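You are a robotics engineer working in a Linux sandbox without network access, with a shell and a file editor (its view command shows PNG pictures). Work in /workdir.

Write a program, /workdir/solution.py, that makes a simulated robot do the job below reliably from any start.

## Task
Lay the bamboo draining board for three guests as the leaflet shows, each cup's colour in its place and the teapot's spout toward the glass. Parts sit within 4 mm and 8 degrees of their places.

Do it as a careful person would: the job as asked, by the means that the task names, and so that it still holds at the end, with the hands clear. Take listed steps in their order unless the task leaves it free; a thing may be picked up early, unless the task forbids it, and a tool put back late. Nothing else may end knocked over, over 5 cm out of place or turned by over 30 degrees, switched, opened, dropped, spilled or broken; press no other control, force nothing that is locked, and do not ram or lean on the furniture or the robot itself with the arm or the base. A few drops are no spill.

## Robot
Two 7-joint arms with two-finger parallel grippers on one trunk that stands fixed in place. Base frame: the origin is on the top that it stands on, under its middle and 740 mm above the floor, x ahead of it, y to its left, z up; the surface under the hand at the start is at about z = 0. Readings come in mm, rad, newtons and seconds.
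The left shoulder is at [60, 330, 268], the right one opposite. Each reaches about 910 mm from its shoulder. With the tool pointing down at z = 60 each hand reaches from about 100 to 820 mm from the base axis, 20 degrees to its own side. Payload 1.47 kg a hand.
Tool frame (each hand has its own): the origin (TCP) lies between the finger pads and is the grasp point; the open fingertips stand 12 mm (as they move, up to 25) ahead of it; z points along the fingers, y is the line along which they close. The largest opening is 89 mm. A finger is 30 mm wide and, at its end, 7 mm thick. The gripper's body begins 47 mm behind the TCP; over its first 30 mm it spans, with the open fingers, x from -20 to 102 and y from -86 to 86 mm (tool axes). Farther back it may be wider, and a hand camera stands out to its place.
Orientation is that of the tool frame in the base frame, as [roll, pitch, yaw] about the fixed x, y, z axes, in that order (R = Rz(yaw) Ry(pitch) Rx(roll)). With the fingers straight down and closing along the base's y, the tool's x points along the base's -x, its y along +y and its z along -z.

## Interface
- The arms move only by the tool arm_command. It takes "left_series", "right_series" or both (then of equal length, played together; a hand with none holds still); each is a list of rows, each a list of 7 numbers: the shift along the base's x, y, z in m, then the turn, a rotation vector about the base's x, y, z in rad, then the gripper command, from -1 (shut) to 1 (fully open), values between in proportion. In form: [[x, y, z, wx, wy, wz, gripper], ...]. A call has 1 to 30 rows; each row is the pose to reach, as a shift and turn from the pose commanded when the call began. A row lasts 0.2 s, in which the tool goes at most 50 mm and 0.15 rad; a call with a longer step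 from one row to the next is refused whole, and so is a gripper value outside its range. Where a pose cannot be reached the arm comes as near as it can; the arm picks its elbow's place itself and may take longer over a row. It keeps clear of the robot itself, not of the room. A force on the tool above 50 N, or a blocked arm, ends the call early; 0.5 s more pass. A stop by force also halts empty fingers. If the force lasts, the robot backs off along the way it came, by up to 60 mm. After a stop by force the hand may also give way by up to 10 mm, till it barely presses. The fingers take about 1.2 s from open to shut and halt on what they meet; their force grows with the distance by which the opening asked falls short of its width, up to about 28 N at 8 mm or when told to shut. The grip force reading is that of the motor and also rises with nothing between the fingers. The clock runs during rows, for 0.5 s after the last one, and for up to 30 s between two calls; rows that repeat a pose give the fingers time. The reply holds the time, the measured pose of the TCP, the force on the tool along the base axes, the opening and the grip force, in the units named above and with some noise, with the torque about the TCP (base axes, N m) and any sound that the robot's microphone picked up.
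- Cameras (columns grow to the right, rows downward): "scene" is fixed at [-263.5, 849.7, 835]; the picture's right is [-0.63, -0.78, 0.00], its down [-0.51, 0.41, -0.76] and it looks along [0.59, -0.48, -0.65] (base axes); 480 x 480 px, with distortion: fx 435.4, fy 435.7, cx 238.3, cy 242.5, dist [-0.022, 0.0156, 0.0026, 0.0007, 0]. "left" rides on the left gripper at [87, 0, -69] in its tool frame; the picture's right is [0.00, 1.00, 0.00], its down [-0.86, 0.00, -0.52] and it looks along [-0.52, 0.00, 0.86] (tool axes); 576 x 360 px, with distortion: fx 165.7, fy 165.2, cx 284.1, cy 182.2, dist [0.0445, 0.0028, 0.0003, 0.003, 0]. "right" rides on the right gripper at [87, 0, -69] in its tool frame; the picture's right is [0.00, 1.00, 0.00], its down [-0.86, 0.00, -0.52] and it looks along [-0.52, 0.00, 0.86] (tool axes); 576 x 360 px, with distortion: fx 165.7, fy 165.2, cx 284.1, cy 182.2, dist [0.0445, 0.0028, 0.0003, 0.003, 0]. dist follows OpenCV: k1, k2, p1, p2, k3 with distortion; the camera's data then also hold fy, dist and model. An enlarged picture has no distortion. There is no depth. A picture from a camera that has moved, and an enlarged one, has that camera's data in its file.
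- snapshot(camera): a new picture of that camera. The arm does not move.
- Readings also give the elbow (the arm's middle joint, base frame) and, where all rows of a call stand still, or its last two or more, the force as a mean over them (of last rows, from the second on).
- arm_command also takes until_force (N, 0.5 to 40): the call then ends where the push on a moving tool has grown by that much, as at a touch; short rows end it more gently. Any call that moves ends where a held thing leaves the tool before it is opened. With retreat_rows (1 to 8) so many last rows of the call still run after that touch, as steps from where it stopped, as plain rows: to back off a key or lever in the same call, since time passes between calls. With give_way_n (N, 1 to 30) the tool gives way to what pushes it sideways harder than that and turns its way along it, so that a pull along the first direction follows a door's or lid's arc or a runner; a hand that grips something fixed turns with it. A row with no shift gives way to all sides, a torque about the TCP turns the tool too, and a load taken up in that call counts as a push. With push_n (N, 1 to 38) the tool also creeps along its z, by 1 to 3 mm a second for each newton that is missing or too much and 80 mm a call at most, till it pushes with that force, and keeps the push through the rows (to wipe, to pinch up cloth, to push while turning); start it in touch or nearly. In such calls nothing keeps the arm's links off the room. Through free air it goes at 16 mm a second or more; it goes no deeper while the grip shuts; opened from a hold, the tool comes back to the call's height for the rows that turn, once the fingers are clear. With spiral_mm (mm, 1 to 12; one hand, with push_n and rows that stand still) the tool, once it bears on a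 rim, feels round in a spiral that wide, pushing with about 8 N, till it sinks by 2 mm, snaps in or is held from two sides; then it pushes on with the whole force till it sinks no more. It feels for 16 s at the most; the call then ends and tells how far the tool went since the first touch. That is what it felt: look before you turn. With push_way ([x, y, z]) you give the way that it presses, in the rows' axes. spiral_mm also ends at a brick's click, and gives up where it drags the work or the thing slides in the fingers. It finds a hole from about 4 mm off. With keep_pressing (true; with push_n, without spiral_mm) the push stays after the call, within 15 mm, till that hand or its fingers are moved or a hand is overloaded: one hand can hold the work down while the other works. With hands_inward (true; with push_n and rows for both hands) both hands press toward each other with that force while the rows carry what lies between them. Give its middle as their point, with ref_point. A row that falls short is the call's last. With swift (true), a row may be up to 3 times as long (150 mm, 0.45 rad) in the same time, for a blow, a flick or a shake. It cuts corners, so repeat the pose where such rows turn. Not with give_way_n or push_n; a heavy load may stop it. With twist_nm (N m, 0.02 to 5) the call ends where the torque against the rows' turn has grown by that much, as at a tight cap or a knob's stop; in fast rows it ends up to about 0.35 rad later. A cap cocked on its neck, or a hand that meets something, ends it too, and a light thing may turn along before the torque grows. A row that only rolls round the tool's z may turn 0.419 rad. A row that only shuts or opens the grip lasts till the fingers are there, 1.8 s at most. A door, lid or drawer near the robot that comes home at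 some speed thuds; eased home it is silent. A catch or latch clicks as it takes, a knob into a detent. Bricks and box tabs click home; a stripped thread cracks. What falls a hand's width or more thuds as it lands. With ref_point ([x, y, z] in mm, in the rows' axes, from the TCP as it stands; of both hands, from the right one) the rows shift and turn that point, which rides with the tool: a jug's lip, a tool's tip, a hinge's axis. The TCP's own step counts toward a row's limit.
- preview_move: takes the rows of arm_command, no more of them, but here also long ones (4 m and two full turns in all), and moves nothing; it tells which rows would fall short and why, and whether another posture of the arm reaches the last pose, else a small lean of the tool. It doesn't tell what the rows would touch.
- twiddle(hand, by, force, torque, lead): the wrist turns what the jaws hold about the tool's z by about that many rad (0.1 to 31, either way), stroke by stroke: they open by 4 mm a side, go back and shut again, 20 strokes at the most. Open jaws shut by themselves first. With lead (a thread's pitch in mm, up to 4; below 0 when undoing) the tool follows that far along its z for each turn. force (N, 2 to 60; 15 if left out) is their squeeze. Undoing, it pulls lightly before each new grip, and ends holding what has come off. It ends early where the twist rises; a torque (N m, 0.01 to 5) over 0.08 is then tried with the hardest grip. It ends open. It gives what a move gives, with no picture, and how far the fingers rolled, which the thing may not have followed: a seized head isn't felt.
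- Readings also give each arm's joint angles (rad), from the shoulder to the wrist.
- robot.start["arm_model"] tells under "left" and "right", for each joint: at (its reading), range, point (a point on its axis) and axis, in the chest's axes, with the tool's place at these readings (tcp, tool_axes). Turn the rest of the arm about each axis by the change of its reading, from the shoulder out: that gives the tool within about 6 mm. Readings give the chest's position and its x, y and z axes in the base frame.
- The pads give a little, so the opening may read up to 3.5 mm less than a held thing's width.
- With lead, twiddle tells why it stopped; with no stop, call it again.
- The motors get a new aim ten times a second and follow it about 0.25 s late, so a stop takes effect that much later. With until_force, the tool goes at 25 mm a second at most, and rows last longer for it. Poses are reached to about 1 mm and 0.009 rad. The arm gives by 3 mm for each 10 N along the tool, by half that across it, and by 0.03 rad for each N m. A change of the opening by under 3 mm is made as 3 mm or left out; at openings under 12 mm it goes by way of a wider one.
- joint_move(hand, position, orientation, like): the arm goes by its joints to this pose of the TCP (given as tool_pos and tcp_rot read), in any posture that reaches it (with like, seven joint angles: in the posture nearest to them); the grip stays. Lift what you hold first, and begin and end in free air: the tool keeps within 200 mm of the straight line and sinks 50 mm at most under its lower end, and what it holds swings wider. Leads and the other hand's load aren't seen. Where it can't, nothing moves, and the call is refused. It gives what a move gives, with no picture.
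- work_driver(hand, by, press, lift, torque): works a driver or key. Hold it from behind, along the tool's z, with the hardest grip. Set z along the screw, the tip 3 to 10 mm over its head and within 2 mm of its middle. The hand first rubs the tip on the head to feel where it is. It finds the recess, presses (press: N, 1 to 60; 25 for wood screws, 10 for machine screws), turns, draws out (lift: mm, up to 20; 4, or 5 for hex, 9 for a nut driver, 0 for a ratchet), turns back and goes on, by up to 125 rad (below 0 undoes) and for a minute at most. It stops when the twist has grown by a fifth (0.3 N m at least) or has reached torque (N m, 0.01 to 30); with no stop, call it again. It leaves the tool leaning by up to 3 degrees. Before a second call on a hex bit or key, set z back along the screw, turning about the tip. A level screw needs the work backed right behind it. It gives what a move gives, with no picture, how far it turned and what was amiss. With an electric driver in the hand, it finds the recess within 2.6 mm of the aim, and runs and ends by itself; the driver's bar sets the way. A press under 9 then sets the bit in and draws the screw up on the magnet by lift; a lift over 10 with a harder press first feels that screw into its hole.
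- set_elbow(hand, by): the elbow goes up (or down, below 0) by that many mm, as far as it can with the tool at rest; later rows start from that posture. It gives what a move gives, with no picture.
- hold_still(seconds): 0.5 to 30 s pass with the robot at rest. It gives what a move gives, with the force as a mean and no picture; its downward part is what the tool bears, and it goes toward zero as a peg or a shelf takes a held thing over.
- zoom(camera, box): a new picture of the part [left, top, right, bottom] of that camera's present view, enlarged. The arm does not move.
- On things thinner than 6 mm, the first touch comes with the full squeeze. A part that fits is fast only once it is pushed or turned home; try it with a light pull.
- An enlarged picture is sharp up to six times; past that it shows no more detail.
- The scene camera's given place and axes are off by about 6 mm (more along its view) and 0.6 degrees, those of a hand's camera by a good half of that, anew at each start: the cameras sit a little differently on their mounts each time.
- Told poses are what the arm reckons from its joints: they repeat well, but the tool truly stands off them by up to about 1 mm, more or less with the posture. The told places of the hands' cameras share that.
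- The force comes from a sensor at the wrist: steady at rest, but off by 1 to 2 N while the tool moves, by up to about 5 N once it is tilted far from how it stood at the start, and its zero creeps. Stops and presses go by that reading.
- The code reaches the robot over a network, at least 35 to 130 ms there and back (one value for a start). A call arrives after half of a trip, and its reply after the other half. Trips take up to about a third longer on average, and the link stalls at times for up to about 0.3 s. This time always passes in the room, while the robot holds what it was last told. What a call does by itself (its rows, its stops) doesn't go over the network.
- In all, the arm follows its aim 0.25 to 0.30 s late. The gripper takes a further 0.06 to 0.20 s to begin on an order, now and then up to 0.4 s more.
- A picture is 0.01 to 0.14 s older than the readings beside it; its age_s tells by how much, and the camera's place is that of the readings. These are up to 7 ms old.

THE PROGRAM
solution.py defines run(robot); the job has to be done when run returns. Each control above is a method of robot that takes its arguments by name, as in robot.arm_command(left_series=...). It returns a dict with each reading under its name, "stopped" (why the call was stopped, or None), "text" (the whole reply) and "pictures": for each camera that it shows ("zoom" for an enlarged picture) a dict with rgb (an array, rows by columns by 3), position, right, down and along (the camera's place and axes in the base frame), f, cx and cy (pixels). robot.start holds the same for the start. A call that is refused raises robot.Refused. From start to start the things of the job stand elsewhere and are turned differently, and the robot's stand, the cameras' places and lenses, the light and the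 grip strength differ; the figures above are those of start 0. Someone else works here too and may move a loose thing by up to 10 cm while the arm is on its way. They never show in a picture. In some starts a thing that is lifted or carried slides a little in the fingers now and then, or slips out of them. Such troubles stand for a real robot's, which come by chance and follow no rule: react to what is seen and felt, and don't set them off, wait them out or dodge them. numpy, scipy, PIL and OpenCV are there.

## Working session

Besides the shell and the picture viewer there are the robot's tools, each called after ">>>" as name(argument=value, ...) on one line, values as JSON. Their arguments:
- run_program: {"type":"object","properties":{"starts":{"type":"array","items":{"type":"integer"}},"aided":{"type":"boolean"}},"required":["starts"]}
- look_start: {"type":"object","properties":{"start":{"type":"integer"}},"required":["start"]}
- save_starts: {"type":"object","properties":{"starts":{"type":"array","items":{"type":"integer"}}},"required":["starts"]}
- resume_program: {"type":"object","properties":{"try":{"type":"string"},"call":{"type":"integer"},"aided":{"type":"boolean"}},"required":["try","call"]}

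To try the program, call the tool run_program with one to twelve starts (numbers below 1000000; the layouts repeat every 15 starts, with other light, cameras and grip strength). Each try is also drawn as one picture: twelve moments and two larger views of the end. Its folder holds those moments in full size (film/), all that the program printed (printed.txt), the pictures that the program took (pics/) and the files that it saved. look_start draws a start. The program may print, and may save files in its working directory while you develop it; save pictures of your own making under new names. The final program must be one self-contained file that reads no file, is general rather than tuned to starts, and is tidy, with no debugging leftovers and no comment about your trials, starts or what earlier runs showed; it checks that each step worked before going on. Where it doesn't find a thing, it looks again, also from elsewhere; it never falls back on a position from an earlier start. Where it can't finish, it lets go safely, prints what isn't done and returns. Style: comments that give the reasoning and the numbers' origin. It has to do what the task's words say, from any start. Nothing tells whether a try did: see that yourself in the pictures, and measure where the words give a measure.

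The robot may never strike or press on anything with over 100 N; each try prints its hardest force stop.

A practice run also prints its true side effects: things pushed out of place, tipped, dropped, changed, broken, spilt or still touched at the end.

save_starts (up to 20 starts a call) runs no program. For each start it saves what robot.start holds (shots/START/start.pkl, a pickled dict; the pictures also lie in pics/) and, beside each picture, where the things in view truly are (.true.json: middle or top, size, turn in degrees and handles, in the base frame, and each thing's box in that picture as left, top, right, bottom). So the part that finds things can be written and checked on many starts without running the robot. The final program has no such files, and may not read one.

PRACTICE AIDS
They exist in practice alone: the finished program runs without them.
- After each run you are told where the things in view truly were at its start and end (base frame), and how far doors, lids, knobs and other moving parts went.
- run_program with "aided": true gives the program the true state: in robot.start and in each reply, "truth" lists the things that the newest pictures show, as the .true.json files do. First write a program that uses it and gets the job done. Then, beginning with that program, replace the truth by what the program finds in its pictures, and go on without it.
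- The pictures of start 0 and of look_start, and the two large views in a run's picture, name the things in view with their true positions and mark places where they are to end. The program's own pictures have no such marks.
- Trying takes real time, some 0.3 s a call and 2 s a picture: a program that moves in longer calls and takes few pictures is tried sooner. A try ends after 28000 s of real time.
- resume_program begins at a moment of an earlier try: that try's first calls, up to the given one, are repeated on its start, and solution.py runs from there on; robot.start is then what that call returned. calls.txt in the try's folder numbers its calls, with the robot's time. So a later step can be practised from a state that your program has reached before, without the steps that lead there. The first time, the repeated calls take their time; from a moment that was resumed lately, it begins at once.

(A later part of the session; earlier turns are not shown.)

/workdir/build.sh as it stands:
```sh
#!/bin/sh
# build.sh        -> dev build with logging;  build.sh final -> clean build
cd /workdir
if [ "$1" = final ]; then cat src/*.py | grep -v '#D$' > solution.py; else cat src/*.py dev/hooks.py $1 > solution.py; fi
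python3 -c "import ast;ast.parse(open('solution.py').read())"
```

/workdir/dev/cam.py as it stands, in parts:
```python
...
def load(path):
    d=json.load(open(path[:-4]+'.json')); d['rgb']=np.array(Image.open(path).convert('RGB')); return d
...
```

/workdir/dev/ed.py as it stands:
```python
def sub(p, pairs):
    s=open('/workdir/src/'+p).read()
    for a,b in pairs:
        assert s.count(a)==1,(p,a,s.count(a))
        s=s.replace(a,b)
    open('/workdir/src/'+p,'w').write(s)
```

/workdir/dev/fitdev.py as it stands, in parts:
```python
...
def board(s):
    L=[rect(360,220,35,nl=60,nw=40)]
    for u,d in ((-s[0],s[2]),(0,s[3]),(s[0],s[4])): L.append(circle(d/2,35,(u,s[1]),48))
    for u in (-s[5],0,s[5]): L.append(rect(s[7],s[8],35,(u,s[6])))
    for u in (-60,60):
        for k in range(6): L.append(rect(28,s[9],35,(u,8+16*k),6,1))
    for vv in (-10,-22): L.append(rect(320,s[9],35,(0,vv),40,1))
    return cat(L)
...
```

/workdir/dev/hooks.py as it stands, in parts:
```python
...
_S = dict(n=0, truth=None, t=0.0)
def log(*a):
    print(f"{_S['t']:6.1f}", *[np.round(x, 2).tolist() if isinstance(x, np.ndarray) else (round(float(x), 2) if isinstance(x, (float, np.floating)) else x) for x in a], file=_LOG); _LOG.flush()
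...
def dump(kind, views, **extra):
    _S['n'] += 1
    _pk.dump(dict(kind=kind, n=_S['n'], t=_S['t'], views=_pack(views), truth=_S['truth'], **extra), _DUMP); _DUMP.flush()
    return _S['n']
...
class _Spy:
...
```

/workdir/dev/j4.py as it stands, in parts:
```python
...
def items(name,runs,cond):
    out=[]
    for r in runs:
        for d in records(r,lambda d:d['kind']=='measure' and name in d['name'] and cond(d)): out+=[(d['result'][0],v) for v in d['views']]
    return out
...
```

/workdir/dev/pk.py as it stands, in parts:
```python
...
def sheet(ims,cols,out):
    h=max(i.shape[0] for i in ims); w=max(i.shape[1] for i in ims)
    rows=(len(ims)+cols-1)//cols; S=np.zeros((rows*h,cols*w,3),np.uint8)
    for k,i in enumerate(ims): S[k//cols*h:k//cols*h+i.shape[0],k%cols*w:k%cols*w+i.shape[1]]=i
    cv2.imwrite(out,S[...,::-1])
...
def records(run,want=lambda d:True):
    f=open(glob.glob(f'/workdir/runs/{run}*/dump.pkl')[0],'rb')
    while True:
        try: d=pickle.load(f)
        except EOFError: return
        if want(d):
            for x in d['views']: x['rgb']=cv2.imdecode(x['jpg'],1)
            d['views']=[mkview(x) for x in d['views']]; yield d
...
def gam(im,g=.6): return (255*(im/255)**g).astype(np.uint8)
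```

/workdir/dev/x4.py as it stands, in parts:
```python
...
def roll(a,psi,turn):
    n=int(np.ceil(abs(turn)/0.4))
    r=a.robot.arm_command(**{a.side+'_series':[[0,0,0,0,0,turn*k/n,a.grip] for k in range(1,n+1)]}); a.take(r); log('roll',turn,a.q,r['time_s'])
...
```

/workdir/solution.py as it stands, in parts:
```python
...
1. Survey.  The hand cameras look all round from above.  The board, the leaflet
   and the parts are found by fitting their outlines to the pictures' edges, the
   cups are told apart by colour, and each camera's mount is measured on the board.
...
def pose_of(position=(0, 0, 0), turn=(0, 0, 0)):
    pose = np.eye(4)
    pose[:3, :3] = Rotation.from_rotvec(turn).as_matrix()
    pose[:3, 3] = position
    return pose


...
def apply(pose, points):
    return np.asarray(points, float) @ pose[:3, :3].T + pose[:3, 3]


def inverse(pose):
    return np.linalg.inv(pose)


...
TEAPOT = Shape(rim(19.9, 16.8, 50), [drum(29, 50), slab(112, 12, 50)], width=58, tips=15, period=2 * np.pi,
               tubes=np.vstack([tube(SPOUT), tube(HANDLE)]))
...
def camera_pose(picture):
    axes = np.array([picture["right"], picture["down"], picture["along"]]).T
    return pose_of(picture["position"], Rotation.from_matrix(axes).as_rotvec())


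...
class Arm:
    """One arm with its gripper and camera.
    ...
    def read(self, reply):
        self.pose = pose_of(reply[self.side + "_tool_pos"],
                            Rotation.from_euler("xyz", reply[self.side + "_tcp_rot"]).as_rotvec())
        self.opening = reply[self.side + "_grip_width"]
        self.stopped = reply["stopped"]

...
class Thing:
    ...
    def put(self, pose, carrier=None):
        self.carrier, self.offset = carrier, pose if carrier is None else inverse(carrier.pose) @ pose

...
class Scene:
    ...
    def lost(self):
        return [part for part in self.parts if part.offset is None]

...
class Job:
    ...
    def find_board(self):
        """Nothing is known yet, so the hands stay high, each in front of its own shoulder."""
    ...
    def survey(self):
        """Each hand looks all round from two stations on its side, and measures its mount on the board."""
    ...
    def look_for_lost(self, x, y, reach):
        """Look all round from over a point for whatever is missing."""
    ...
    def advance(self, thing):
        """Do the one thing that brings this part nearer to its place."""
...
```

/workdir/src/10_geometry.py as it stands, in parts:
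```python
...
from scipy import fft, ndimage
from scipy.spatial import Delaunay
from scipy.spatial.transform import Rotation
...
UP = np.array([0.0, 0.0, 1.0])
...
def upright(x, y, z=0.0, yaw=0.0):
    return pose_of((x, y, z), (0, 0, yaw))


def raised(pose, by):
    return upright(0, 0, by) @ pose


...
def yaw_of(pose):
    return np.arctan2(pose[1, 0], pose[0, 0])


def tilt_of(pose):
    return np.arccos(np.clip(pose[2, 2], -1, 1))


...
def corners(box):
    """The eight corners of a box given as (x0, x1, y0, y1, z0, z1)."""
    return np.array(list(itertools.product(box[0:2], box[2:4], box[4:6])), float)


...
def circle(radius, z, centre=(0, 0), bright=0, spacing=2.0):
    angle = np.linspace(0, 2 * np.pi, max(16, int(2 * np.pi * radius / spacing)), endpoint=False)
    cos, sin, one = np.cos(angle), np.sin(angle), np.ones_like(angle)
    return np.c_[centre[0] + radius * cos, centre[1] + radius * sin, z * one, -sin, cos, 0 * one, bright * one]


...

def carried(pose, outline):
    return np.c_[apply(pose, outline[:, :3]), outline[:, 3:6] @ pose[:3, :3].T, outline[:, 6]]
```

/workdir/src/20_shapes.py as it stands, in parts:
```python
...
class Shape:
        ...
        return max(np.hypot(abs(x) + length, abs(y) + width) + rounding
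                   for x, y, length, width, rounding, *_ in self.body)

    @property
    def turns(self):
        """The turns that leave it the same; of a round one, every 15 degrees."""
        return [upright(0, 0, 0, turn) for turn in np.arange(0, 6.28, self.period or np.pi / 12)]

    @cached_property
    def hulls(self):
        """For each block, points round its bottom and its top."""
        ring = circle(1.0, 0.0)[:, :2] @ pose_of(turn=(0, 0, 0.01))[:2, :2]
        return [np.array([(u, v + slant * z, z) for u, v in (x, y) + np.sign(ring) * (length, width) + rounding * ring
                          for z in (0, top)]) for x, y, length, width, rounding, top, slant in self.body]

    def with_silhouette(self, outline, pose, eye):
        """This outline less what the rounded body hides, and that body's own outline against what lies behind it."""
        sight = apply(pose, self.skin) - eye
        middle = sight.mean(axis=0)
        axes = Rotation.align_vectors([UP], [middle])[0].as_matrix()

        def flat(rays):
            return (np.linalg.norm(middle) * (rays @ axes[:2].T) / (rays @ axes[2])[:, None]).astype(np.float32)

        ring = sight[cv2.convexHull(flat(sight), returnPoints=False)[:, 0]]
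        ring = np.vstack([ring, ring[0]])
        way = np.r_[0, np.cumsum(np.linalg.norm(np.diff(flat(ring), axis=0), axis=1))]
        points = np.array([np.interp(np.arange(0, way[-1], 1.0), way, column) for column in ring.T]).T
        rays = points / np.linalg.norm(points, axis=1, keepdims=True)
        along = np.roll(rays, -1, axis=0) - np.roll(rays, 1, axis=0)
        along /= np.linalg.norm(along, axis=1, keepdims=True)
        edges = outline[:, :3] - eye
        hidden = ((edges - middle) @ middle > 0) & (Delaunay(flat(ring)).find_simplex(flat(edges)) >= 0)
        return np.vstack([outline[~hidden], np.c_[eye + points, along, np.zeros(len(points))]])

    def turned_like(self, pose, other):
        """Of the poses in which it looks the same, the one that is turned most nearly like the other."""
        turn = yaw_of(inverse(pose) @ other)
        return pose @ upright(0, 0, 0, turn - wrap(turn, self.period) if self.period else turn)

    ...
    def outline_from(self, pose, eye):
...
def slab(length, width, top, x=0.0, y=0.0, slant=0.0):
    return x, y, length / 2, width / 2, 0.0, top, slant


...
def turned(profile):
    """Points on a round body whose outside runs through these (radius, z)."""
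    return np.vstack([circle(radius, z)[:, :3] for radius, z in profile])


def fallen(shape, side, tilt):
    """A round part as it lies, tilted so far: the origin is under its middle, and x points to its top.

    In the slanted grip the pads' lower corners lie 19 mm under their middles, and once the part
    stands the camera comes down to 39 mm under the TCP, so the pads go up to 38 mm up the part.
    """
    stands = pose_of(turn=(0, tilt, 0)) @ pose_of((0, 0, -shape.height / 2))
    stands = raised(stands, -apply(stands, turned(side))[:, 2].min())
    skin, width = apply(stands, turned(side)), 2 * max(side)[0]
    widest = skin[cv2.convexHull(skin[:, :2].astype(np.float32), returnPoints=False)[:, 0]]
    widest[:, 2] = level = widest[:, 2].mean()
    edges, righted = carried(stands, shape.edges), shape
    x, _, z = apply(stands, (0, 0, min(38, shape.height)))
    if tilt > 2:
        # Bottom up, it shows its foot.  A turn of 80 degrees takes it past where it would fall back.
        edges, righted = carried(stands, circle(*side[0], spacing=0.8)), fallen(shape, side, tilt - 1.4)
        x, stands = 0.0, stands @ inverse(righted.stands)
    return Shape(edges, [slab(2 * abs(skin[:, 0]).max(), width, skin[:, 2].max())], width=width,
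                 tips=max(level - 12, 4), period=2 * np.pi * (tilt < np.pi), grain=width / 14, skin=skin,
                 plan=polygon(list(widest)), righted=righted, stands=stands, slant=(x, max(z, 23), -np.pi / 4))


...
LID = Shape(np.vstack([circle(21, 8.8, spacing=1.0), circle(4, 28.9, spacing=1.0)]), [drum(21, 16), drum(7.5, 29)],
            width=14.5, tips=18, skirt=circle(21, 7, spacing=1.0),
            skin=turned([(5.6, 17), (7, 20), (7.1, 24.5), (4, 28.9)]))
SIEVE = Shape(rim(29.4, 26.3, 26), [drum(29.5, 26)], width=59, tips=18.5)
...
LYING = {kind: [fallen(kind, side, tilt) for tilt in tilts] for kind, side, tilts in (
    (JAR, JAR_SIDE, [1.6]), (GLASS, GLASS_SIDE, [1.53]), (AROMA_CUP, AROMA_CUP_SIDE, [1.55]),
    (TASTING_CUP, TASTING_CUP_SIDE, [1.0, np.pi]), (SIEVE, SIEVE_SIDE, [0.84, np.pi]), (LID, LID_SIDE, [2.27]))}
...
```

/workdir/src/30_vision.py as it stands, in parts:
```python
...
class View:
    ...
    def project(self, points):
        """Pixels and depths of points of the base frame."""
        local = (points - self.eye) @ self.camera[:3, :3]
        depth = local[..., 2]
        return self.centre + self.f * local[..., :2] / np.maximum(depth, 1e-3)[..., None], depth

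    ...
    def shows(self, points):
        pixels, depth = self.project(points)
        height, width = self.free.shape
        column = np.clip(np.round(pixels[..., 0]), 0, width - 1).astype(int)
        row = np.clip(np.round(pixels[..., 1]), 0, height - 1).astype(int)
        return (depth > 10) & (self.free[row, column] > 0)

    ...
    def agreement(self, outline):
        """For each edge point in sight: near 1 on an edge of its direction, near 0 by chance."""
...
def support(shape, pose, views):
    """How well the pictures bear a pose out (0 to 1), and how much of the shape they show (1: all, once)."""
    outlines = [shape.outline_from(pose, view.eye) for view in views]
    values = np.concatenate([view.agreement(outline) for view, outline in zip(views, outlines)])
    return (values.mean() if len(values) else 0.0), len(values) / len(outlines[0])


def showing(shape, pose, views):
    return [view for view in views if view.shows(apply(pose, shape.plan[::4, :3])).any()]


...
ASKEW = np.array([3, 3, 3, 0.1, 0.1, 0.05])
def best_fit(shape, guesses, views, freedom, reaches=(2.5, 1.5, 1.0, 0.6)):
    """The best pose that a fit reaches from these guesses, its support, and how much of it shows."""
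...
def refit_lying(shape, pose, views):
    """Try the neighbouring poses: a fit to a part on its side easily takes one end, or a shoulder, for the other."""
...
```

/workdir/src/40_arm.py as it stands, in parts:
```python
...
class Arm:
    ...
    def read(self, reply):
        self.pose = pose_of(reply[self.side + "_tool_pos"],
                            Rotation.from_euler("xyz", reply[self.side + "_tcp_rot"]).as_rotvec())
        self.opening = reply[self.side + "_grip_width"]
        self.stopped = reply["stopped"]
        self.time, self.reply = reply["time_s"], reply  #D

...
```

```bash
cd /workdir; cat > dev/x15.py <<'EOF'

# dev only: resume in the middle of a job (aided): what is laid is taken from the truth, the rest is looked for
_ALL = {}
_spy_get = _Spy.__getattr__
def _get(self, name):
    if name == 'start':
        s = dict(_pk.load(open('/workdir/shots/%s/start.pkl' % _START, 'rb')))
        s.update({k: v for k, v in self._r.start.items() if k != 'pictures'})
        pics = dict(s['pictures']); s['pictures'] = pics
        return s
    f = _spy_get(self, name)
    if name == 'Refused': return f
    def call(**k):
        r = f(**k)
        for t in _S['truth'] or []: _ALL[(t['name'], *np.round(np.array(t['centre'][:2]) / 20))] = t
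        return r
    return call
_Spy.__getattr__ = _get
_arm_init = Arm.__init__
def _init(self, robot, side):
    _arm_init(self, robot, side)
    s = _pk.load(open('/workdir/shots/%s/start.pkl' % _START, 'rb'))
    pose = pose_of(s[side + "_tool_pos"], Rotation.from_euler("xyz", s[side + "_tcp_rot"]).as_rotvec())
    self.camera_on_tool = inverse(pose) @ camera_pose(self.lens)
Arm.__init__ = _init
_find = Scene.find
def _first_find(self, things, views, area):
    Scene.find = _find
    for part in self.parts:
        if part.base.is_home:
            c = apply(part.goal, (0, 0, part.shape.height / 2))
            for t in _ALL.values():
                if part.name.split()[-1] in t['name'] and np.linalg.norm(c - t['centre']) < 5:
                    g = part.goal; g[:2, 3] = t['centre'][:2] if part.kind is not TEAPOT else g[:2, 3]
                    part.put(g, part.base)
    log('laid', [p.name for p in self.parts if p.is_home])
    _find(self, self.lost(), views, area)
    self.begun = True
Scene.find = _first_find
def _work(self):
    self.find_board(); self.survey()
    self.look_for_lost(*self.scene.board.pose[:2, 3] + (48, 0), 300)
    self.scene.parts_all = self.scene.parts
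    last = _UNTIL
    tries = 0
    P = {p.name: p for p in self.scene.parts}
    while not P[last].is_home and tries < 8:
        tries += 1
        thing = [p for p in self.scene.parts if not p.is_home][0]
        try: self.advance(thing)
        except Trouble as t: print(t); log('TROUBLE', t)
Job.work = _work
EOF
printf '\n_START, _UNTIL = 222, "lid"\n' > /tmp/par.py; ./build.sh "dev/x15.py /tmp/par.py"; tail -3 solution.py; sed -n 426,431p runs/031_start222/calls.txt; cat dev/f1.py dev/v1.py
```

```text
Job.work = _work

_START, _UNTIL = 222, "lid"
426 553.8 s joint_move
427 555.5 s joint_move
428 557.8 s arm_command
429 561.3 s joint_move
430 562.2 s arm_command
431 562.3 s zoom
# replay find dumps: f1.py run n,n
import sys; sys.path.insert(0,'/workdir/dev')
from pk import *
import time
def replay(d,verbose=True):
    sc=Scene(); sc.lay_out(d['known']['board']); sc.begun=True
    if 'leaflet' in d['known']: sc.leaflet.put(d['known']['leaflet'])
    for p in sc.parts:
        if p.name in d['known'] and p.name not in d['names']: p.put(d['known'][p.name]); p.seen_at(p.pose)
    things=[p for p in sc.parts if p.name in d['names']]
    t0=time.time(); VERBOSE[0]=False; sc.find(things,d['views'],d['area']); return things,time.time()-t0
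NAME={id(COASTER):'up',id(UPTURNED):'down',id(ON_END):'end'}
if __name__=='__main__':
  for a in sys.argv[1:]:
    run,ns=a.split(':'); ns=[int(n) for n in ns.split(',')]
    for d in records(run,lambda d:d['n'] in ns and d['kind']=='find'):
        things,dt=replay(d)
        for p in things:
            print(run,d['n'],f'{dt:.0f}s',p.name,None if p.pose is None else (NAME.get(id(p.shape)),apply(p.pose,(0,0,8.5)).round(1),'tilt',round(np.degrees(tilt_of(p.pose))),'yaw',round(np.degrees(yaw_of(p.pose))),'sup',np.round(support(p.shape,p.pose,d['views']),2)))
        print('   truth',[(t['centre'],t.get('tilt'),t['yaw']) for t in d['truth'] if 'coaster' in t['name']])
# v1.py run n,n,.. [cols] : draw dumped measures (red: guess, green: result)
import sys; sys.path.insert(0,'/workdir/dev')
from pk import *
def show(d,v,poses,scale=1):
    im=cv2.resize(gam(v.rgb,.7),None,fx=scale,fy=scale,interpolation=cv2.INTER_CUBIC)
    m=cv2.resize(v.free,None,fx=scale,fy=scale,interpolation=cv2.INTER_NEAREST)
    im[cv2.morphologyEx(m,cv2.MORPH_GRADIENT,np.ones((2,2),np.uint8))>0]=(255,0,255)
    for p,c in poses:
        px,z=v.project(shape_of(d['name']).outline_from(p,v.eye)[::2,:3])
        for q in px[z>5]: cv2.circle(im,tuple(np.round(((q+.5)*scale-.5)*16).astype(int)),14,c,-1,cv2.LINE_AA,4)
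    cv2.putText(im,f"{d['n']}",(5,18),0,.6,(255,255,0),1)
    return im
if __name__=='__main__':
    ims=[]
    for a in sys.argv[1:]:
        run,ns=a.split(':'); ns=[int(n) for n in ns.split(',')]
        for d in records(run,lambda d:d['n'] in ns):
            for v in d['views'][:9]:
                if v.shows(shape_of(d['name']).outline_from(d['result'][0],v.eye)[:,:3]).any() or len(d['views'])==1:
                    ims.append(show(d,v,[(d['guess'],(255,0,0)),(d['result'][0],(0,255,0))]))
    sheet(ims[:9],3,'/tmp/m.png')
```

>>> resume_program(try="031_start222", call=430, aided=true)

```text
start 222: the program ran to its end; ended at 1291 s after 747 calls; force stops 0; side effects: none; picture: runs/033_start222/film.png
truly, at the start (base frame, mm): bamboo draining board middle [380.0, 271.0, 18.0], turned -95.0 degrees; oblong coaster middle [477.0, 529.0, 9.0], turned 90.0 degrees; green aroma cup middle [165.0, 235.0, 25.0], turned 27.0 degrees; green tasting cup middle [141.0, -36.0, 16.0], turned 102.0 degrees; oblong coaster middle [370.0, 587.0, 9.0], turned 89.0 degrees; white aroma cup middle [413.0, 1.0, 25.0], turned -26.0 degrees; white tasting cup middle [521.0, -51.0, 16.0], turned -107.0 degrees; oblong coaster middle [277.0, 757.0, 9.0], turned 15.0 degrees; blue aroma cup middle [228.0, -160.0, 25.0], turned 105.0 degrees; blue tasting cup middle [284.0, -66.0, 16.0], turned 73.0 degrees; stone pot rest middle [287.0, 631.0, 9.0], turned 54.0 degrees; small clay teapot middle [77.0, 540.0, 25.0], turned 63.0 degrees; small clay lid middle [600.0, 586.0, 15.0], turned 37.0 degrees; glass sharing cup middle [436.0, -97.0, 33.0], turned -167.0 degrees; steel leaf sieve middle [418.0, -235.0, 13.0], turned -119.0 degrees; black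 leaf jar middle [197.0, 69.0, 37.0], turned 164.0 degrees
truly, at the end (base frame, mm): bamboo draining board middle [380.0, 271.0, 18.0], turned -95.0 degrees; oblong coaster middle [477.0, 529.0, 9.0], turned 90.0 degrees; green aroma cup middle [165.0, 235.0, 25.0], turned 27.0 degrees; green tasting cup middle [141.0, -36.0, 16.0], turned 102.0 degrees; oblong coaster middle [370.0, 587.0, 9.0], turned 89.0 degrees; white aroma cup middle [413.0, 1.0, 25.0], turned -26.0 degrees; white tasting cup middle [521.0, -51.0, 16.0], turned -107.0 degrees; oblong coaster middle [277.0, 757.0, 9.0], turned 15.0 degrees; blue aroma cup middle [228.0, -160.0, 25.0], turned 105.0 degrees; blue tasting cup middle [284.0, -66.0, 16.0], turned 73.0 degrees; stone pot rest middle [429.0, 267.0, 38.0], turned 15.0 degrees; small clay teapot middle [429.0, 267.0, 67.0], turned -94.0 degrees; small clay lid middle [333.0, 259.0, 45.0], turned -93.0 degrees; glass sharing cup middle [418.0, 149.0, 62.0], turned -142.0 degrees; steel leaf sieve middle [419.0, 149.0, 92.0], turned -84.0 degrees; black leaf jar middle [438.0, 385.0, 66.0], turned -126.0 degrees
things have moved round the lid
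no hand has room to move the lid
no hand has room to move the lid
no hand has room to move the lid
no hand has room to move the lid
no hand has room to move the lid
Not done: lid, green cups' coaster, white cups' coaster, blue cups' coaster, green aroma cup, white aroma cup, blue aroma cup, green tasting cup, white tasting cup, blue tasting cup
```

```bash
cd /workdir; cut -c1-260 runs/033_start222/log.txt | grep -v "travel\|recheck" | tail -n +6 | head -60
```

```text
 674.1    candidates 
 674.1    find 1 [('lid', None), ("green cups' coaster", [370.0, 587.0, -0.0]), ("white cups' coaster", [278.0, 757.0, -0.0]), ("blue cups' coaster", [477.0, 529.0, -0.0]), ('green aroma cup', [166.0, 234.0, -0.0]), ('white aroma cup', [413.0, 1.0, 0.0]), ('bl
 734.6    candidates []
 734.6    find 2 [('lid', None)]
 788.9    candidates []
 788.9    find 3 [('lid', None)]
 841.9    candidates []
 841.9    find 4 [('lid', None)]
 895.4    candidates []
 895.4    find 5 [('lid', None)]
 949.2    candidates []
 949.2    find 6 [('lid', None)]
1003.6    candidates []
1003.6    find 7 [('lid', None)]
1051.9    candidates [(0.83, False, [293.0, -77.0, -0.0], 0), (0.68, False, [530.0, -63.0, -0.0], 0)]
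1051.9    find 8 [('lid', None)]
1101.3    candidates []
1101.3    find 9 [('lid', None)]
1143.0    candidates [(0.82, False, [148.0, -46.0, -0.0], 0)]
1143.0    find 10 [('lid', None)]
1187.2    candidates []
1187.2    find 11 [('lid', None)]
1221.3    candidates []
1221.3    find 12 [('lid', None)]
1256.1    candidates [(0.58, True, [336.0, 260.0, 33.0], 11)]
1256.1    find 13 [('lid', [336.0, 260.0, 33.0])]
1256.1 lid plan 2.84 right [651.51, 1.13, 61.46, 1.64, 0.0] [380.0, -106.44]
1278.9    measure 14 board moved [0.0, 0.3, 0.0] tilt 0.0 yaw -0.03 sup 0.96 seen 0.57 err [0.2, -0.6, -0.5] ttilt 0
1278.9    measure 15 lid moved [2.68, -2.9, -5.01] tilt 16.14 yaw -1.17 sup 0.71 seen 1.0 err [1.2, -1.0, -0.5] ttilt 115
1278.9 TROUBLE (move) things have moved round the lid
1278.9 TROUBLE things have moved round the lid
1278.9 TROUBLE no hand has room to move the lid
1278.9 TROUBLE no hand has room to move the lid
1278.9 TROUBLE no hand has room to move the lid
1278.9 TROUBLE no hand has room to move the lid
1278.9 TROUBLE no hand has room to move the lid
1290.5 real 1150.27 cpu 362.32
```

```bash
cd /workdir; cat > dev/w1.py <<'EOF'
import sys; sys.path.insert(0,'/workdir/dev')
from f1 import *
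recs={d['n']:d for d in records('033_start222',lambda d:d['n'] in (2,13,15))}
pose=recs[15]['result'][0]; shape=LYING[LID][0]
pickle.dump(pose,open('/tmp/lidpose.pkl','wb'))
ims=[]
for n in (15,2,13):
    vs=showing(shape,pose,recs[n]['views']); print(n,len(vs),support(shape,pose,vs))
    for v in vs[:5]:
        o=shape.outline_from(pose,v.eye); px,_=v.project(o[:,:3]); c=px.mean(0); r=np.abs(px-c).max()*1.3
        M=np.array([[300/2/r,0,150-c[0]*150/r],[0,150/r,150-c[1]*150/r]])
        im=cv2.warpAffine(gam(v.rgb,.8),M,(300,300),flags=cv2.INTER_CUBIC)
        for q in px[::2]@M[:,:2].T+M[:,2]: cv2.circle(im,tuple(np.round(q*16).astype(int)),14,(0,255,0),-1,cv2.LINE_AA,4)
        cv2.putText(im,'%d %.2f'%(n,v.agreement(o).mean()),(5,18),0,.6,(255,255,255),1); ims.append(im)
sheet(ims,4,'/tmp/m.png')
EOF
python3 dev/w1.py
```

```text
15 1 (np.float64(0.6953263719935143), 1.0)
2 7 (np.float64(0.1744717975379871), 5.588495575221239)
13 6 (np.float64(0.2998392499804567), 3.752212389380531)
```

View /tmp/m.png

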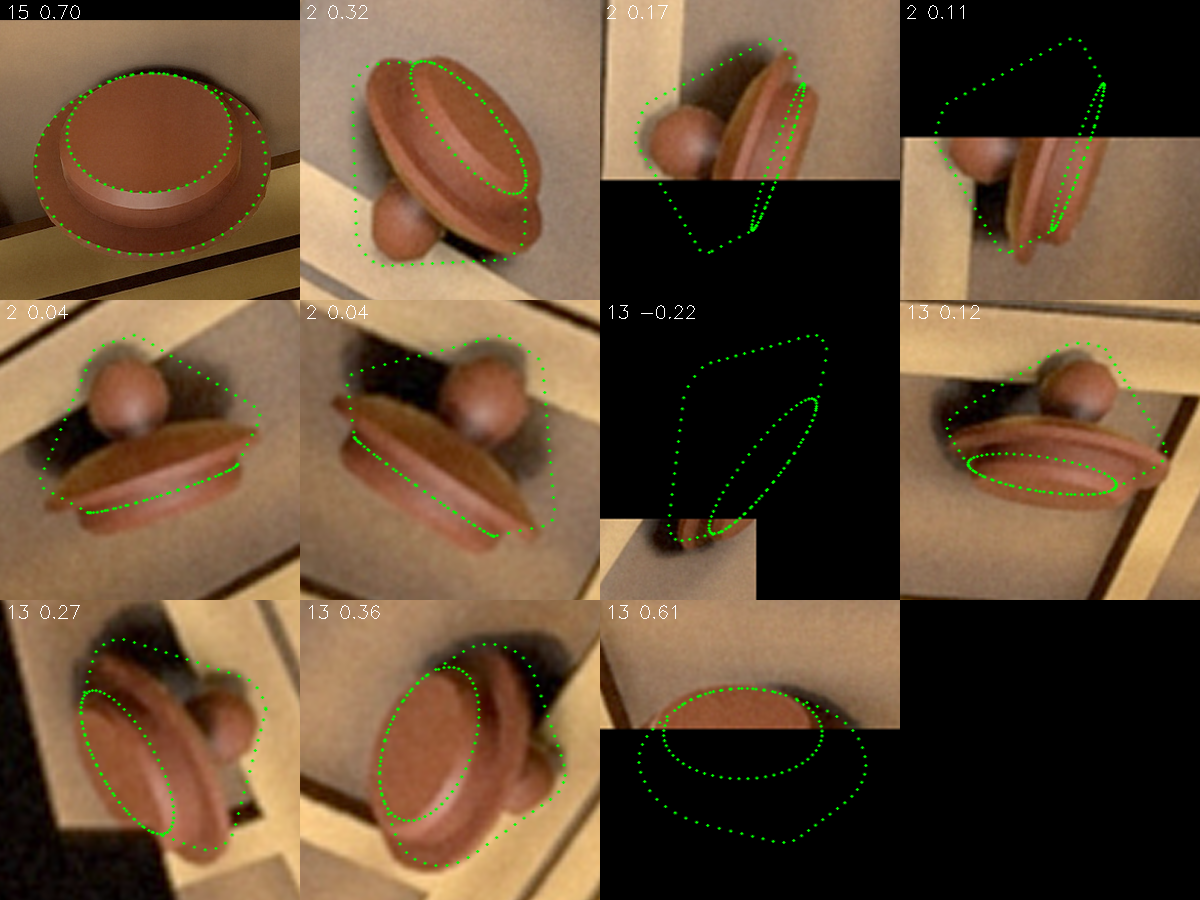

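```bash
cd /workdir; grep -h "LANDED" runs/*/log.txt | grep -v "tipped\| then\|knock" | sed 's/^ *[0-9.]* LANDED //' | sort | cut -c1-110 | head -90; echo; for r in runs/0{1,2}*; do [ -f $r/log.txt ] || continue; grep -q "DROP\|LANDED" $r/log.txt && continue; grep -H "TROUBLE the .* slipped" $r/log.txt | sed 's/runs.//; s/.log.txt//'; done | wc -l
```

```text
[-280.67, 25.63, 9.0] tilt 0 found (False, 'err [-115.0, -485.6, -0.5] ttilt 0')
[-280.67, 25.63, 9.0] tilt 0 found (False, 'err [-36.0, -479.5, 22.6] ttilt 0')
[208.21, 4.09, 36.0] tilt 16 found (False, 'err [-0.2, 1.1, 0.4] ttilt 16')
[247.18, 59.11, 9.0] tilt 180 found (True, 'err [-0.3, 0.7, -0.5] ttilt 180')
[28.26, -217.23, 9.0] tilt 0 found (False, 'err [194.3, -181.4, -0.5] ttilt 0')
[28.26, -217.23, 9.0] tilt 0 found (False, 'err [79.7, -40.2, -0.5] ttilt 0')
[527.84, 94.73, 9.0] tilt 178 found (False, 'err [-117.8, 330.6, 21.7] ttilt 178')
[527.84, 94.73, 9.0] tilt 178 found (True, 'err [-26.6, -194.3, 44.6] ttilt 0')
glass sharing cup [154.03, 54.32, 68.08] tilt 0
green aroma cup [61.22, 15.99, 59.94] tilt 0
green aroma cup [61.97, 14.43, 59.81] tilt 0
green aroma cup [64.77, 15.31, 60.2] tilt 0
green tasting cup [-44.0, 107.3, 18.0] tilt 57
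oblong coaster [-109.76, -16.68, 81.99] tilt 33
oblong coaster [58.08, -11.49, 43.81] tilt 0
oblong coaster [59.02, -9.44, 44.2] tilt 0
oblong coaster [59.65, -9.63, 44.49] tilt 0
oblong coaster [59.99, -12.76, 44.25] tilt 0
small clay lid [-81.99, 104.58, 49.9] tilt 0
small clay lid [1.0, -13.43, 15.0] tilt 0
small clay lid [128.0, 69.3, 15.0] tilt 0
small clay lid [20.0, -46.43, 13.0] tilt 130
small clay lid [61.0, -18.7, 13.0] tilt 130
small clay lid [66.18, 128.02, 11.87] tilt 130
small clay teapot [-60.79, 104.79, 60.36] tilt 0
small clay teapot [-77.36, -41.75, 64.13] tilt 64
small clay teapot [-94.72, -5.86, 60.21] tilt 0
small clay teapot [-95.66, -1.16, 60.01] tilt 0
small clay teapot [-96.69, -2.04, 59.91] tilt 0
steel leaf sieve [120.02, 47.17, 91.74] tilt 0
steel leaf sieve [126.82, 180.23, 12.9] tilt 180
steel leaf sieve [173.17, 67.25, 47.91] tilt 0
steel leaf sieve [253.22, 99.76, 12.87] tilt 180
thrown blue tasting cup ([148.0, -245.0, 18.0], 57) found 0
thrown blue tasting cup ([437.0, -241.0, 16.0], 0) found up
thrown lid ([262.0, 740.0, 15.0], 0) found up
thrown lid ([482.0, 435.0, 13.0], 130) found 0
thrown lid ([514.0, 490.0, 15.0], 0) found up
thrown sieve ([183.0, 688.0, 20.0], 48) found 0
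thrown sieve ([304.0, 599.0, 13.0], 0) found up
thrown white tasting cup ([233.0, -164.0, 18.0], 57) found None
white tasting cup [-62.2, 10.75, 50.85] tilt 0
white tasting cup [-63.9, 13.11, 51.02] tilt 0

20
```

```bash
cd /workdir; python3 - <<'EOF'
import glob,re
for r in sorted(glob.glob('runs/0[12]*/log.txt')):
    L=open(r).read().splitlines()
    tg=None; lifts=0
    for k,l in enumerate(L):
        m=re.match(r' *([\d.]+) (.*)',l)
        if not m: continue
        t=float(m[1]); s=m[2]
        if 'gripped' in s: tg=t; lifts+=1; drop=False; kg=k
        if 'DROP' in s or 'LANDED' in s: drop=True
        if re.match(r'TROUBLE the .* has slipped',s) and tg and not drop:
            st=[x for x in L[kg:k] if 'STOPPED' in x]
            tr=[x for x in L[kg:k] if ' travel ' in x]
            holds=[x for x in L[kg:k] if ' hold ' in x]
            print(r[5:17],'lift#',lifts,s[12:-12].ljust(22),'holds',len(holds),'trav',len(tr),[ (round(float(x.split()[0])-tg,1),x.split()[2]) for x in st])
EOF
```

```text
013_start16/ lift# 3 glass                  holds 3 trav 9 [(3.2, 'arm_command')]
013_start40/ lift# 5 sieve                  holds 3 trav 8 [(2.9, 'joint_move')]
016_start67/ lift# 7 green cups' coaster    holds 3 trav 10 [(4.2, 'joint_move')]
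016_start67/ lift# 8 green cups' coaster    holds 3 trav 10 [(4.9, 'joint_move')]
017_start80/ lift# 4 teapot                 holds 2 trav 7 [(21.8, 'arm_command')]
017_start86/ lift# 3 glass                  holds 2 trav 12 [(2.8, 'arm_command')]
017_start86/ lift# 12 blue cups' coaster     holds 1 trav 9 [(1.5, 'arm_command')]
017_start86/ lift# 17 green tasting cup      holds 1 trav 10 [(1.5, 'arm_command')]
019_start115 lift# 10 sieve                  holds 2 trav 11 [(4.8, 'joint_move')]
019_start115 lift# 12 green cups' coaster    holds 2 trav 13 [(4.0, 'arm_command')]
019_start99/ lift# 13 blue cups' coaster     holds 1 trav 9 [(1.5, 'arm_command')]
021_start129 lift# 7 green cups' coaster    holds 2 trav 13 [(4.7, 'arm_command')]
021_start133 lift# 10 green aroma cup        holds 2 trav 12 [(3.4, 'arm_command')]
021_start145 lift# 11 green aroma cup        holds 2 trav 12 [(3.9, 'joint_move')]
022_start154 lift# 9 blue cups' coaster     holds 2 trav 14 [(4.0, 'arm_command')]
023_start152 lift# 2 pot rest               holds 1 trav 9 [(1.7, 'arm_command')]
023_start152 lift# 9 white cups' coaster    holds 1 trav 10 [(1.4, 'arm_command')]
023_start152 lift# 11 blue cups' coaster     holds 2 trav 11 [(10.7, 'arm_command')]
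023_start164 lift# 7 green cups' coaster    holds 2 trav 11 [(8.3, 'joint_move')]
023_start164 lift# 10 blue cups' coaster     holds 1 trav 9 [(1.6, 'arm_command')]
024_start172 lift# 10 sieve                  holds 1 trav 9 []
025_start180 lift# 11 blue cups' coaster     holds 2 trav 14 [(3.0, 'arm_command')]
025_start184 lift# 2 pot rest               holds 2 trav 11 [(6.2, 'arm_command')]
027_start199 lift# 1 leaf jar               holds 2 trav 7 [(5.1, 'arm_command')]
027_start199 lift# 16 sieve                  holds 2 trav 11 [(7.0, 'joint_move')]
027_start199 lift# 29 white tasting cup      holds 2 trav 10 [(5.0, 'joint_move')]
027_start201 lift# 20 teapot                 holds 2 trav 10 [(29.3, 'arm_command')]
```

```bash
cd /workdir; cp -r src bak/src_031; grep -n "skin\|turned(" src/*.py | cut -c1-170; ls runs | grep -E "^0(28|29|30)" ; grep -l "lid.*tilt 130\|lid.*130" runs/*/log.txt | head; grep -n "lid" runs/029_start2*/log.txt | grep -i "find\|LANDED\|measure" | cut -c1-190 | head -40
```

```text
src/20_shapes.py:18:    skin: np.ndarray = None  # points all over a rounded body, where its edges alone would tell too little
src/20_shapes.py:53:        sight = apply(pose, self.skin) - eye
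src/20_shapes.py:97:        return np.vstack(outlines) if self.skin is None else self.with_silhouette(np.vstack(outlines), pose, eye)
src/20_shapes.py:112:def turned(profile):
src/20_shapes.py:124:    stands = raised(stands, -apply(stands, turned(side))[:, 2].min())
src/20_shapes.py:125:    skin, width = apply(stands, turned(side)), 2 * max(side)[0]
src/20_shapes.py:126:    widest = skin[cv2.convexHull(skin[:, :2].astype(np.float32), returnPoints=False)[:, 0]]
src/20_shapes.py:134:    return Shape(edges, [slab(2 * abs(skin[:, 0]).max(), width, skin[:, 2].max())], width=width,
src/20_shapes.py:135:                 tips=max(level - 12, 4), period=2 * np.pi * (tilt < np.pi), grain=width / 14, skin=skin,
src/20_shapes.py:175:GLASS = Shape(rim(26.9, 23.8, 66), [drum(29, 66)], width=58, tips=18, skin=turned(GLASS_SIDE))
src/20_shapes.py:180:            skin=turned([(5.6, 17), (7, 20), (7.1, 24.5), (4, 28.9)]))
src/20_shapes.py:191:               skin=corners((-8.5, 8.5, -26, 26, 0, 100)),
src/30_vision.py:230:def spout_turned(shape, pose, views):
src/30_vision.py:249:            guess = spout_turned(shape, fit(shape, guess, views, freedom, reaches), views)
028_start204
028_start208
029_start204
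029_start208
029_start210
029_start217
030_start204
030_start208
030_start210
030_start217
runs/024_start165/log.txt
runs/028_start204/log.txt
runs/028_start208/log.txt
runs/029_start208/log.txt
runs/029_start204/log.txt:26:  99.3    find 1 [('leaf jar', [490.0, 116.0, -0.0]), ('pot rest', [252.0, 397.0, 0.0]), ('glass', [530.0, -144.0, 0.0]), ('teapot', [505.0, 579.0, 0.0]), ('siev
runs/029_start204/log.txt:51: 209.4    measure 11 lid moved [-0.15, -0.52, -0.0] tilt 0.0 yaw 0.0 sup 0.93 seen 1.0 err [-1.0, -1.0, -0.5] ttilt 0
runs/029_start204/log.txt:52: 212.5    measure 12 lid moved [0.19, -0.11, -0.32] tilt 0.0 yaw 0.0 sup 0.95 seen 1.0 err [-0.8, -1.1, -0.8] ttilt 0
runs/029_start204/log.txt:53: 214.3    measure 13 lid moved [-0.26, 0.17, -0.08] tilt 0.0 yaw 0.0 sup 0.94 seen 1.0 err [-1.1, -0.9, -0.9] ttilt 0
runs/029_start204/log.txt:64: 257.1    find 14 [('lid', [513.0, 489.0, 0.0])]
runs/029_start204/log.txt:65: 257.1 LANDED thrown lid ([514.0, 490.0, 15.0], 0) found up
runs/029_start208/log.txt:26: 109.0    find 1 [('leaf jar', [52.0, -92.0, -0.0]), ('pot rest', [334.0, 400.0, -0.0]), ('glass', [275.0, -367.0, 0.0]), ('teapot', [364.0, 516.0, -0.0]), ('sie
runs/029_start208/log.txt:99: 553.3    measure 16 lid moved [0.19, -0.43, -0.0] tilt 0.0 yaw 0.0 sup 0.84 seen 1.0 err [-0.1, 0.6, -0.5] ttilt 0
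runs/029_start208/log.txt:100: 557.0    measure 17 lid moved [-0.05, -0.03, -0.19] tilt 0.0 yaw 0.0 sup 0.91 seen 1.0 err [-0.2, 0.6, -0.7] ttilt 0
runs/029_start208/log.txt:101: 559.1    measure 18 lid moved [0.13, -0.14, -0.22] tilt 0.0 yaw 0.0 sup 0.94 seen 1.0 err [-0.0, 0.4, -0.9] ttilt 0
runs/029_start208/log.txt:112: 606.5    find 19 [('lid', [481.0, 437.0, 1.0])]
runs/029_start208/log.txt:113: 606.5 LANDED thrown lid ([482.0, 435.0, 13.0], 130) found 0
runs/029_start208/log.txt:117: 634.9    measure 21 lid moved [0.47, 0.11, -7.17] tilt 1.8 yaw 1.38 sup 0.77 seen 1.0 err [-0.1, 1.2, -2.5] ttilt 130
runs/029_start208/log.txt:120: 634.9 LANDED  then lid ([482.0, 435.0, 13.0], 130) found 0
runs/029_start208/log.txt:123: 644.5    measure 22 lid moved [-2.43, -1.62, 1.98] tilt 1.28 yaw 0.76 sup 0.68 seen 1.0 err [-2.3, 0.1, -0.5] ttilt 130
runs/029_start208/log.txt:133: 683.1    find 23 [('lid', [490.0, 443.0, 1.0])]
runs/029_start208/log.txt:134: 683.1 LANDED  then lid ([490.0, 442.0, 12.0], 130) found 0
runs/029_start208/log.txt:138: 711.4    measure 25 lid moved [0.15, -0.17, -3.85] tilt 1.57 yaw 0.1 sup 0.75 seen 1.0 err [0.1, 0.4, 1.4] ttilt 130
runs/029_start208/log.txt:139: 715.9    measure 26 lid moved [0.01, -0.07, 1.06] tilt 1.56 yaw -0.76 sup 0.75 seen 1.0 err [0.1, 0.5, 2.5] ttilt 130
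runs/029_start208/log.txt:140: 719.8    measure 27 lid moved [0.37, 0.19, -1.49] tilt 0.7 yaw 0.03 sup 0.77 seen 1.0 err [0.3, 0.5, 1.0] ttilt 130
runs/029_start208/log.txt:145: 727.7    measure 28 lid moved [-0.6, 0.42, 2.93] tilt 80.05 yaw -0.27 sup 0.84 seen 0.71 err [3.1, 3.0, -1.8] ttilt 130
runs/029_start208/log.txt:150: 727.7    measure 29 lid moved [0.01, -0.14, 0.02] tilt 80.02 yaw 2.09 sup 0.85 seen 0.7 err [3.0, 3.0, -1.7] ttilt 130
runs/029_start208/log.txt:155: 727.7    measure 30 lid moved [-0.26, 0.42, 0.01] tilt 80.05 yaw -6.54 sup 0.83 seen 0.69 err [2.9, 3.0, -1.7] ttilt 130
runs/029_start208/log.txt:160: 727.7    measure 31 lid moved [-0.1, 0.23, -0.03] tilt 80.08 yaw -3.0 sup 0.84 seen 0.71 err [2.9, 3.1, -1.8] ttilt 130
runs/029_start208/log.txt:165: 727.7    measure 32 lid moved [-0.17, 0.34, 0.06] tilt 80.14 yaw -4.89 sup 0.85 seen 0.69 err [2.9, 3.2, -1.7] ttilt 130
runs/029_start208/log.txt:170: 727.7    measure 33 lid moved [-0.18, 0.33, 0.03] tilt 80.19 yaw -4.42 sup 0.84 seen 0.7 err [2.9, 3.2, -1.7] ttilt 130
runs/029_start208/log.txt:175: 727.7    measure 34 lid moved [-0.17, 0.31, 0.01] tilt 80.26 yaw -3.95 sup 0.85 seen 0.7 err [2.8, 3.3, -1.7] ttilt 130
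runs/029_start208/log.txt:180: 727.7    measure 35 lid moved [-0.09, 0.16, 0.06] tilt 80.26 yaw -1.84 sup 0.84 seen 0.69 err [2.8, 3.3, -1.7] ttilt 130
runs/029_start208/log.txt:185: 727.7    measure 36 lid moved [-0.11, 0.22, 0.06] tilt 80.34 yaw -2.64 sup 0.85 seen 0.7 err [2.8, 3.4, -1.6] ttilt 130
runs/029_start208/log.txt:190: 727.7    measure 37 lid moved [-0.3, 0.48, 0.05] tilt 80.57 yaw -4.82 sup 0.83 seen 0.69 err [2.7, 3.5, -1.6] ttilt 130
runs/029_start208/log.txt:195: 727.7    measure 38 lid moved [-0.1, 0.22, 0.04] tilt 80.65 yaw -2.06 sup 0.84 seen 0.7 err [2.7, 3.6, -1.6] ttilt 130
runs/029_start208/log.txt:276: 808.9    find 39 [('lid', [490.0, 443.0, 0.0])]
runs/029_start208/log.txt:284: 843.2    find 40 [('lid', [490.0, 443.0, 1.0])]
runs/029_start208/log.txt:285: 843.2 LANDED  then lid ([491.0, 442.0, 12.0], 130) found 0
runs/029_start208/log.txt:289: 864.4    measure 42 lid moved [0.24, -0.26, -4.37] tilt 1.51 yaw -0.05 sup 0.74 seen 1.0 err [-0.2, 1.1, 1.3] ttilt 130
runs/029_start208/log.txt:290: 868.3    measure 43 lid moved [-0.16, 0.42, 0.63] tilt 1.8 yaw 1.03 sup 0.75 seen 1.0 err [-0.2, 1.1, 1.9] ttilt 130
runs/029_start208/log.txt:291: 871.4    measure 44 lid moved [0.52, 0.07, -1.51] tilt 1.06 yaw -0.38 sup 0.76 seen 1.0 err [0.1, 1.1, 0.4] ttilt 130
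runs/029_start208/log.txt:296: 878.3    measure 45 lid moved [-0.9, 0.94, 3.39] tilt 79.88 yaw -0.13 sup 0.84 seen 0.69 err [3.0, 3.2, -1.3] ttilt 130
runs/029_start208/log.txt:377: 932.6    find 46 [('lid', [491.0, 444.0, 0.0])]
runs/029_start208/log.txt:385: 966.1    find 47 [('lid', [490.0, 444.0, 1.0])]
```

```bash
cd /workdir; cat > /tmp/e1.py <<'EOF'
import sys,re; sys.path.insert(0,'dev')
from ed import sub
s=open('src/20_shapes.py').read()
a=s.index('    def with_silhouette'); b=s.index('    def turned_like')
s=s[:a]+'''    @cached_property
    def faces(self):
        """The planes round each piece of the skin, set back by 0.4 mm so that a piece doesn't hide its own surface."""
        return [np.unique(ConvexHull(piece).equations.round(6), axis=0) + (0, 0, 0, 0.4) for piece in self.skin]

    def in_sight(self, points, eye):
        """Which of these points its skin leaves in sight of an eye; both are given in its own frame."""
        clear = np.ones(len(points), bool)
        for planes in self.faces:
            rate = (points - eye) @ planes[:, :3].T
            meets = -(planes @ (*eye, 1)) / (rate + 1e-12)
            clear &= np.where(rate < 0, meets, 0).max(axis=1) > np.where(rate > 0, meets, 1).min(axis=1).clip(max=1)
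        return clear

'''+s[b:]
s=s.replace('''        return np.vstack(outlines) if self.skin is None else self.with_silhouette(np.vstack(outlines), pose, eye)
''','''        outline = np.vstack(outlines + [silhouette(apply(pose, piece), eye) for piece in self.skin])
        return outline[self.in_sight(apply(inverse(pose), outline[:, :3]), apply(inverse(pose), eye))]
''')
s=s.replace('''    skin: np.ndarray = None  # points all over a rounded body, where its edges alone would tell too little
''','''    skin: list = ()          # points all over each convex piece of it, where its edges alone would tell too little
''')
s=s.replace('''def turned(profile):
    """Points on a round body whose outside runs through these (radius, z)."""
    return np.vstack([circle(radius, z)[:, :3] for radius, z in profile])
''','''def turned(side):
    """The skin of a round body.  Its side has a list of (radius, z) for each convex piece."""
    return [np.vstack([circle(radius, z, spacing=radius / 6)[:, :3] for radius, z in piece]) for piece in side]
''')
s=s.replace('''    stands = raised(stands, -apply(stands, turned(side))[:, 2].min())
    skin, width = apply(stands, turned(side)), 2 * max(side)[0]
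    widest = skin[cv2.convexHull(skin[:, :2].astype(np.float32), returnPoints=False)[:, 0]]
''','''    stands = raised(stands, -apply(stands, np.vstack(turned(side)))[:, 2].min())
    skin, width = [apply(stands, piece) for piece in turned(side)], 2 * np.vstack(side)[:, 0].max()
    points = np.vstack(skin)
    widest = points[ConvexHull(points[:, :2]).vertices]
''')
s=s.replace('circle(*side[0], spacing=0.8)','circle(*side[0][0], spacing=0.8)')
s=s.replace('[slab(2 * abs(skin[:, 0]).max(), width, skin[:, 2].max())]','[slab(2 * abs(points[:, 0]).max(), width, points[:, 2].max())]')
s=re.sub(r'^(\w+_SIDE) = (\[.*\])$',r'\1 = [\2]',s,flags=re.M)
s=re.sub(r'^LID_SIDE = .*$','''KNOB = [(5.6, 17), (7, 20), (7.1, 24.5), (4, 28.9)]
LID_SIDE = [[(14.5, 0), (16, 2), (16, 7)], [(21, 7), (21, 8.8), (14, 13), (5, 15.5)], KNOB]''',s,flags=re.M)
s=s.replace('''skirt=circle(21, 7, spacing=1.0),
            skin=turned([(5.6, 17), (7, 20), (7.1, 24.5), (4, 28.9)]))''','''skirt=circle(21, 7, spacing=1.0), skin=turned([KNOB]))''')
s=s.replace('skin=corners((-8.5, 8.5, -26, 26, 0, 100))','skin=[corners((-8.5, 8.5, -26, 26, 0, 100))]')
open('src/20_shapes.py','w').write(s)
sub('10_geometry.py',[('from scipy.spatial import Delaunay','from scipy.spatial import ConvexHull'),
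('''def carried(pose, outline):''','''def silhouette(points, eye):
    """The outline of a convex body against what lies behind it, with a point for each millimetre."""
    sight = points - eye
    middle = sight.mean(axis=0)
    axes = Rotation.align_vectors([UP], [middle])[0].as_matrix()
    flat = np.linalg.norm(middle) * (sight @ axes[:2].T) / (sight @ axes[2])[:, None]
    ring = cv2.convexHull(flat.astype(np.float32), returnPoints=False)[:, 0]
    ring = np.r_[ring, ring[0]]
    way = np.r_[0, np.cumsum(np.linalg.norm(np.diff(flat[ring], axis=0), axis=1))]
    sight = np.array([np.interp(np.arange(0, way[-1], 1.0), way, column) for column in sight[ring].T]).T
    rays = sight / np.linalg.norm(sight, axis=1, keepdims=True)
    along = np.roll(rays, -1, axis=0) - np.roll(rays, 1, axis=0)
    return np.c_[eye + sight, along / np.linalg.norm(along, axis=1, keepdims=True), np.zeros(len(sight))]


def carried(pose, outline):''')])
EOF
python3 /tmp/e1.py; cat > dev/w2.py <<'EOF'
# fit the lid's profile on the lying views
import sys; sys.path.insert(0,'/workdir/dev')
from f1 import *
recs={d['n']:d for d in records('033_start222',lambda d:d['n'] in (2,12,13,15))}
pose=pickle.load(open('/tmp/lidpose.pkl','rb')); shape=LYING[LID][0]
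vs=[v for n in (2,13) for v in showing(shape,pose,recs[n]['views'])]
t0=time.time(); pose=refit_lying(shape,upright(333,259,33,yaw_of(pose)),vs); print(time.time()-t0)
pose,sc,seen=best_fit(shape,[pose],vs,ASKEW); print(pose[:3,3],np.degrees(tilt_of(pose@shape.stands)),apply(pose@shape.stands,(0,0,14.5)),sc,seen)
pickle.dump(pose,open('/tmp/lidpose2.pkl','wb'))
ims=[]
for n in (15,2,13):
    vs=showing(shape,pose,recs[n]['views']); print(n,len(vs),support(shape,pose,vs))
    for v in vs[:7]:
        o=shape.outline_from(pose,v.eye); px,_=v.project(o[:,:3]); c=px.mean(0); r=np.abs(px-c).max()*1.3
        if v.shows(o[:,:3]).mean()<0.7: continue
        M=np.array([[400/2/r,0,200-c[0]*200/r],[0,200/r,200-c[1]*200/r]])
        im=cv2.warpAffine(gam(v.rgb,.8),M,(400,400),flags=cv2.INTER_CUBIC)
        for q in px[::2]@M[:,:2].T+M[:,2]: cv2.circle(im,tuple(np.round(q*16).astype(int)),14,(0,255,0),-1,cv2.LINE_AA,4)
        cv2.putText(im,'%d %.2f'%(n,v.agreement(o).mean()),(5,18),0,.6,(255,255,255),1); ims.append(im)
sheet(ims[:8],4,'/tmp/m.png')
EOF
python3 dev/w2.py
```

```text
6.781005859375
[334.9312048  259.65645124  30.95642899] 77.23237868388433 [328.23449493 261.28173778  41.92149931] 0.4208332701802709 9.732026143790849
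15 1 (np.float64(0.43009131140774015), 1.0)
2 7 (np.float64(0.3719698175852344), 5.9869281045751634)
13 7 (np.float64(0.49979844511235927), 3.834437086092715)
```

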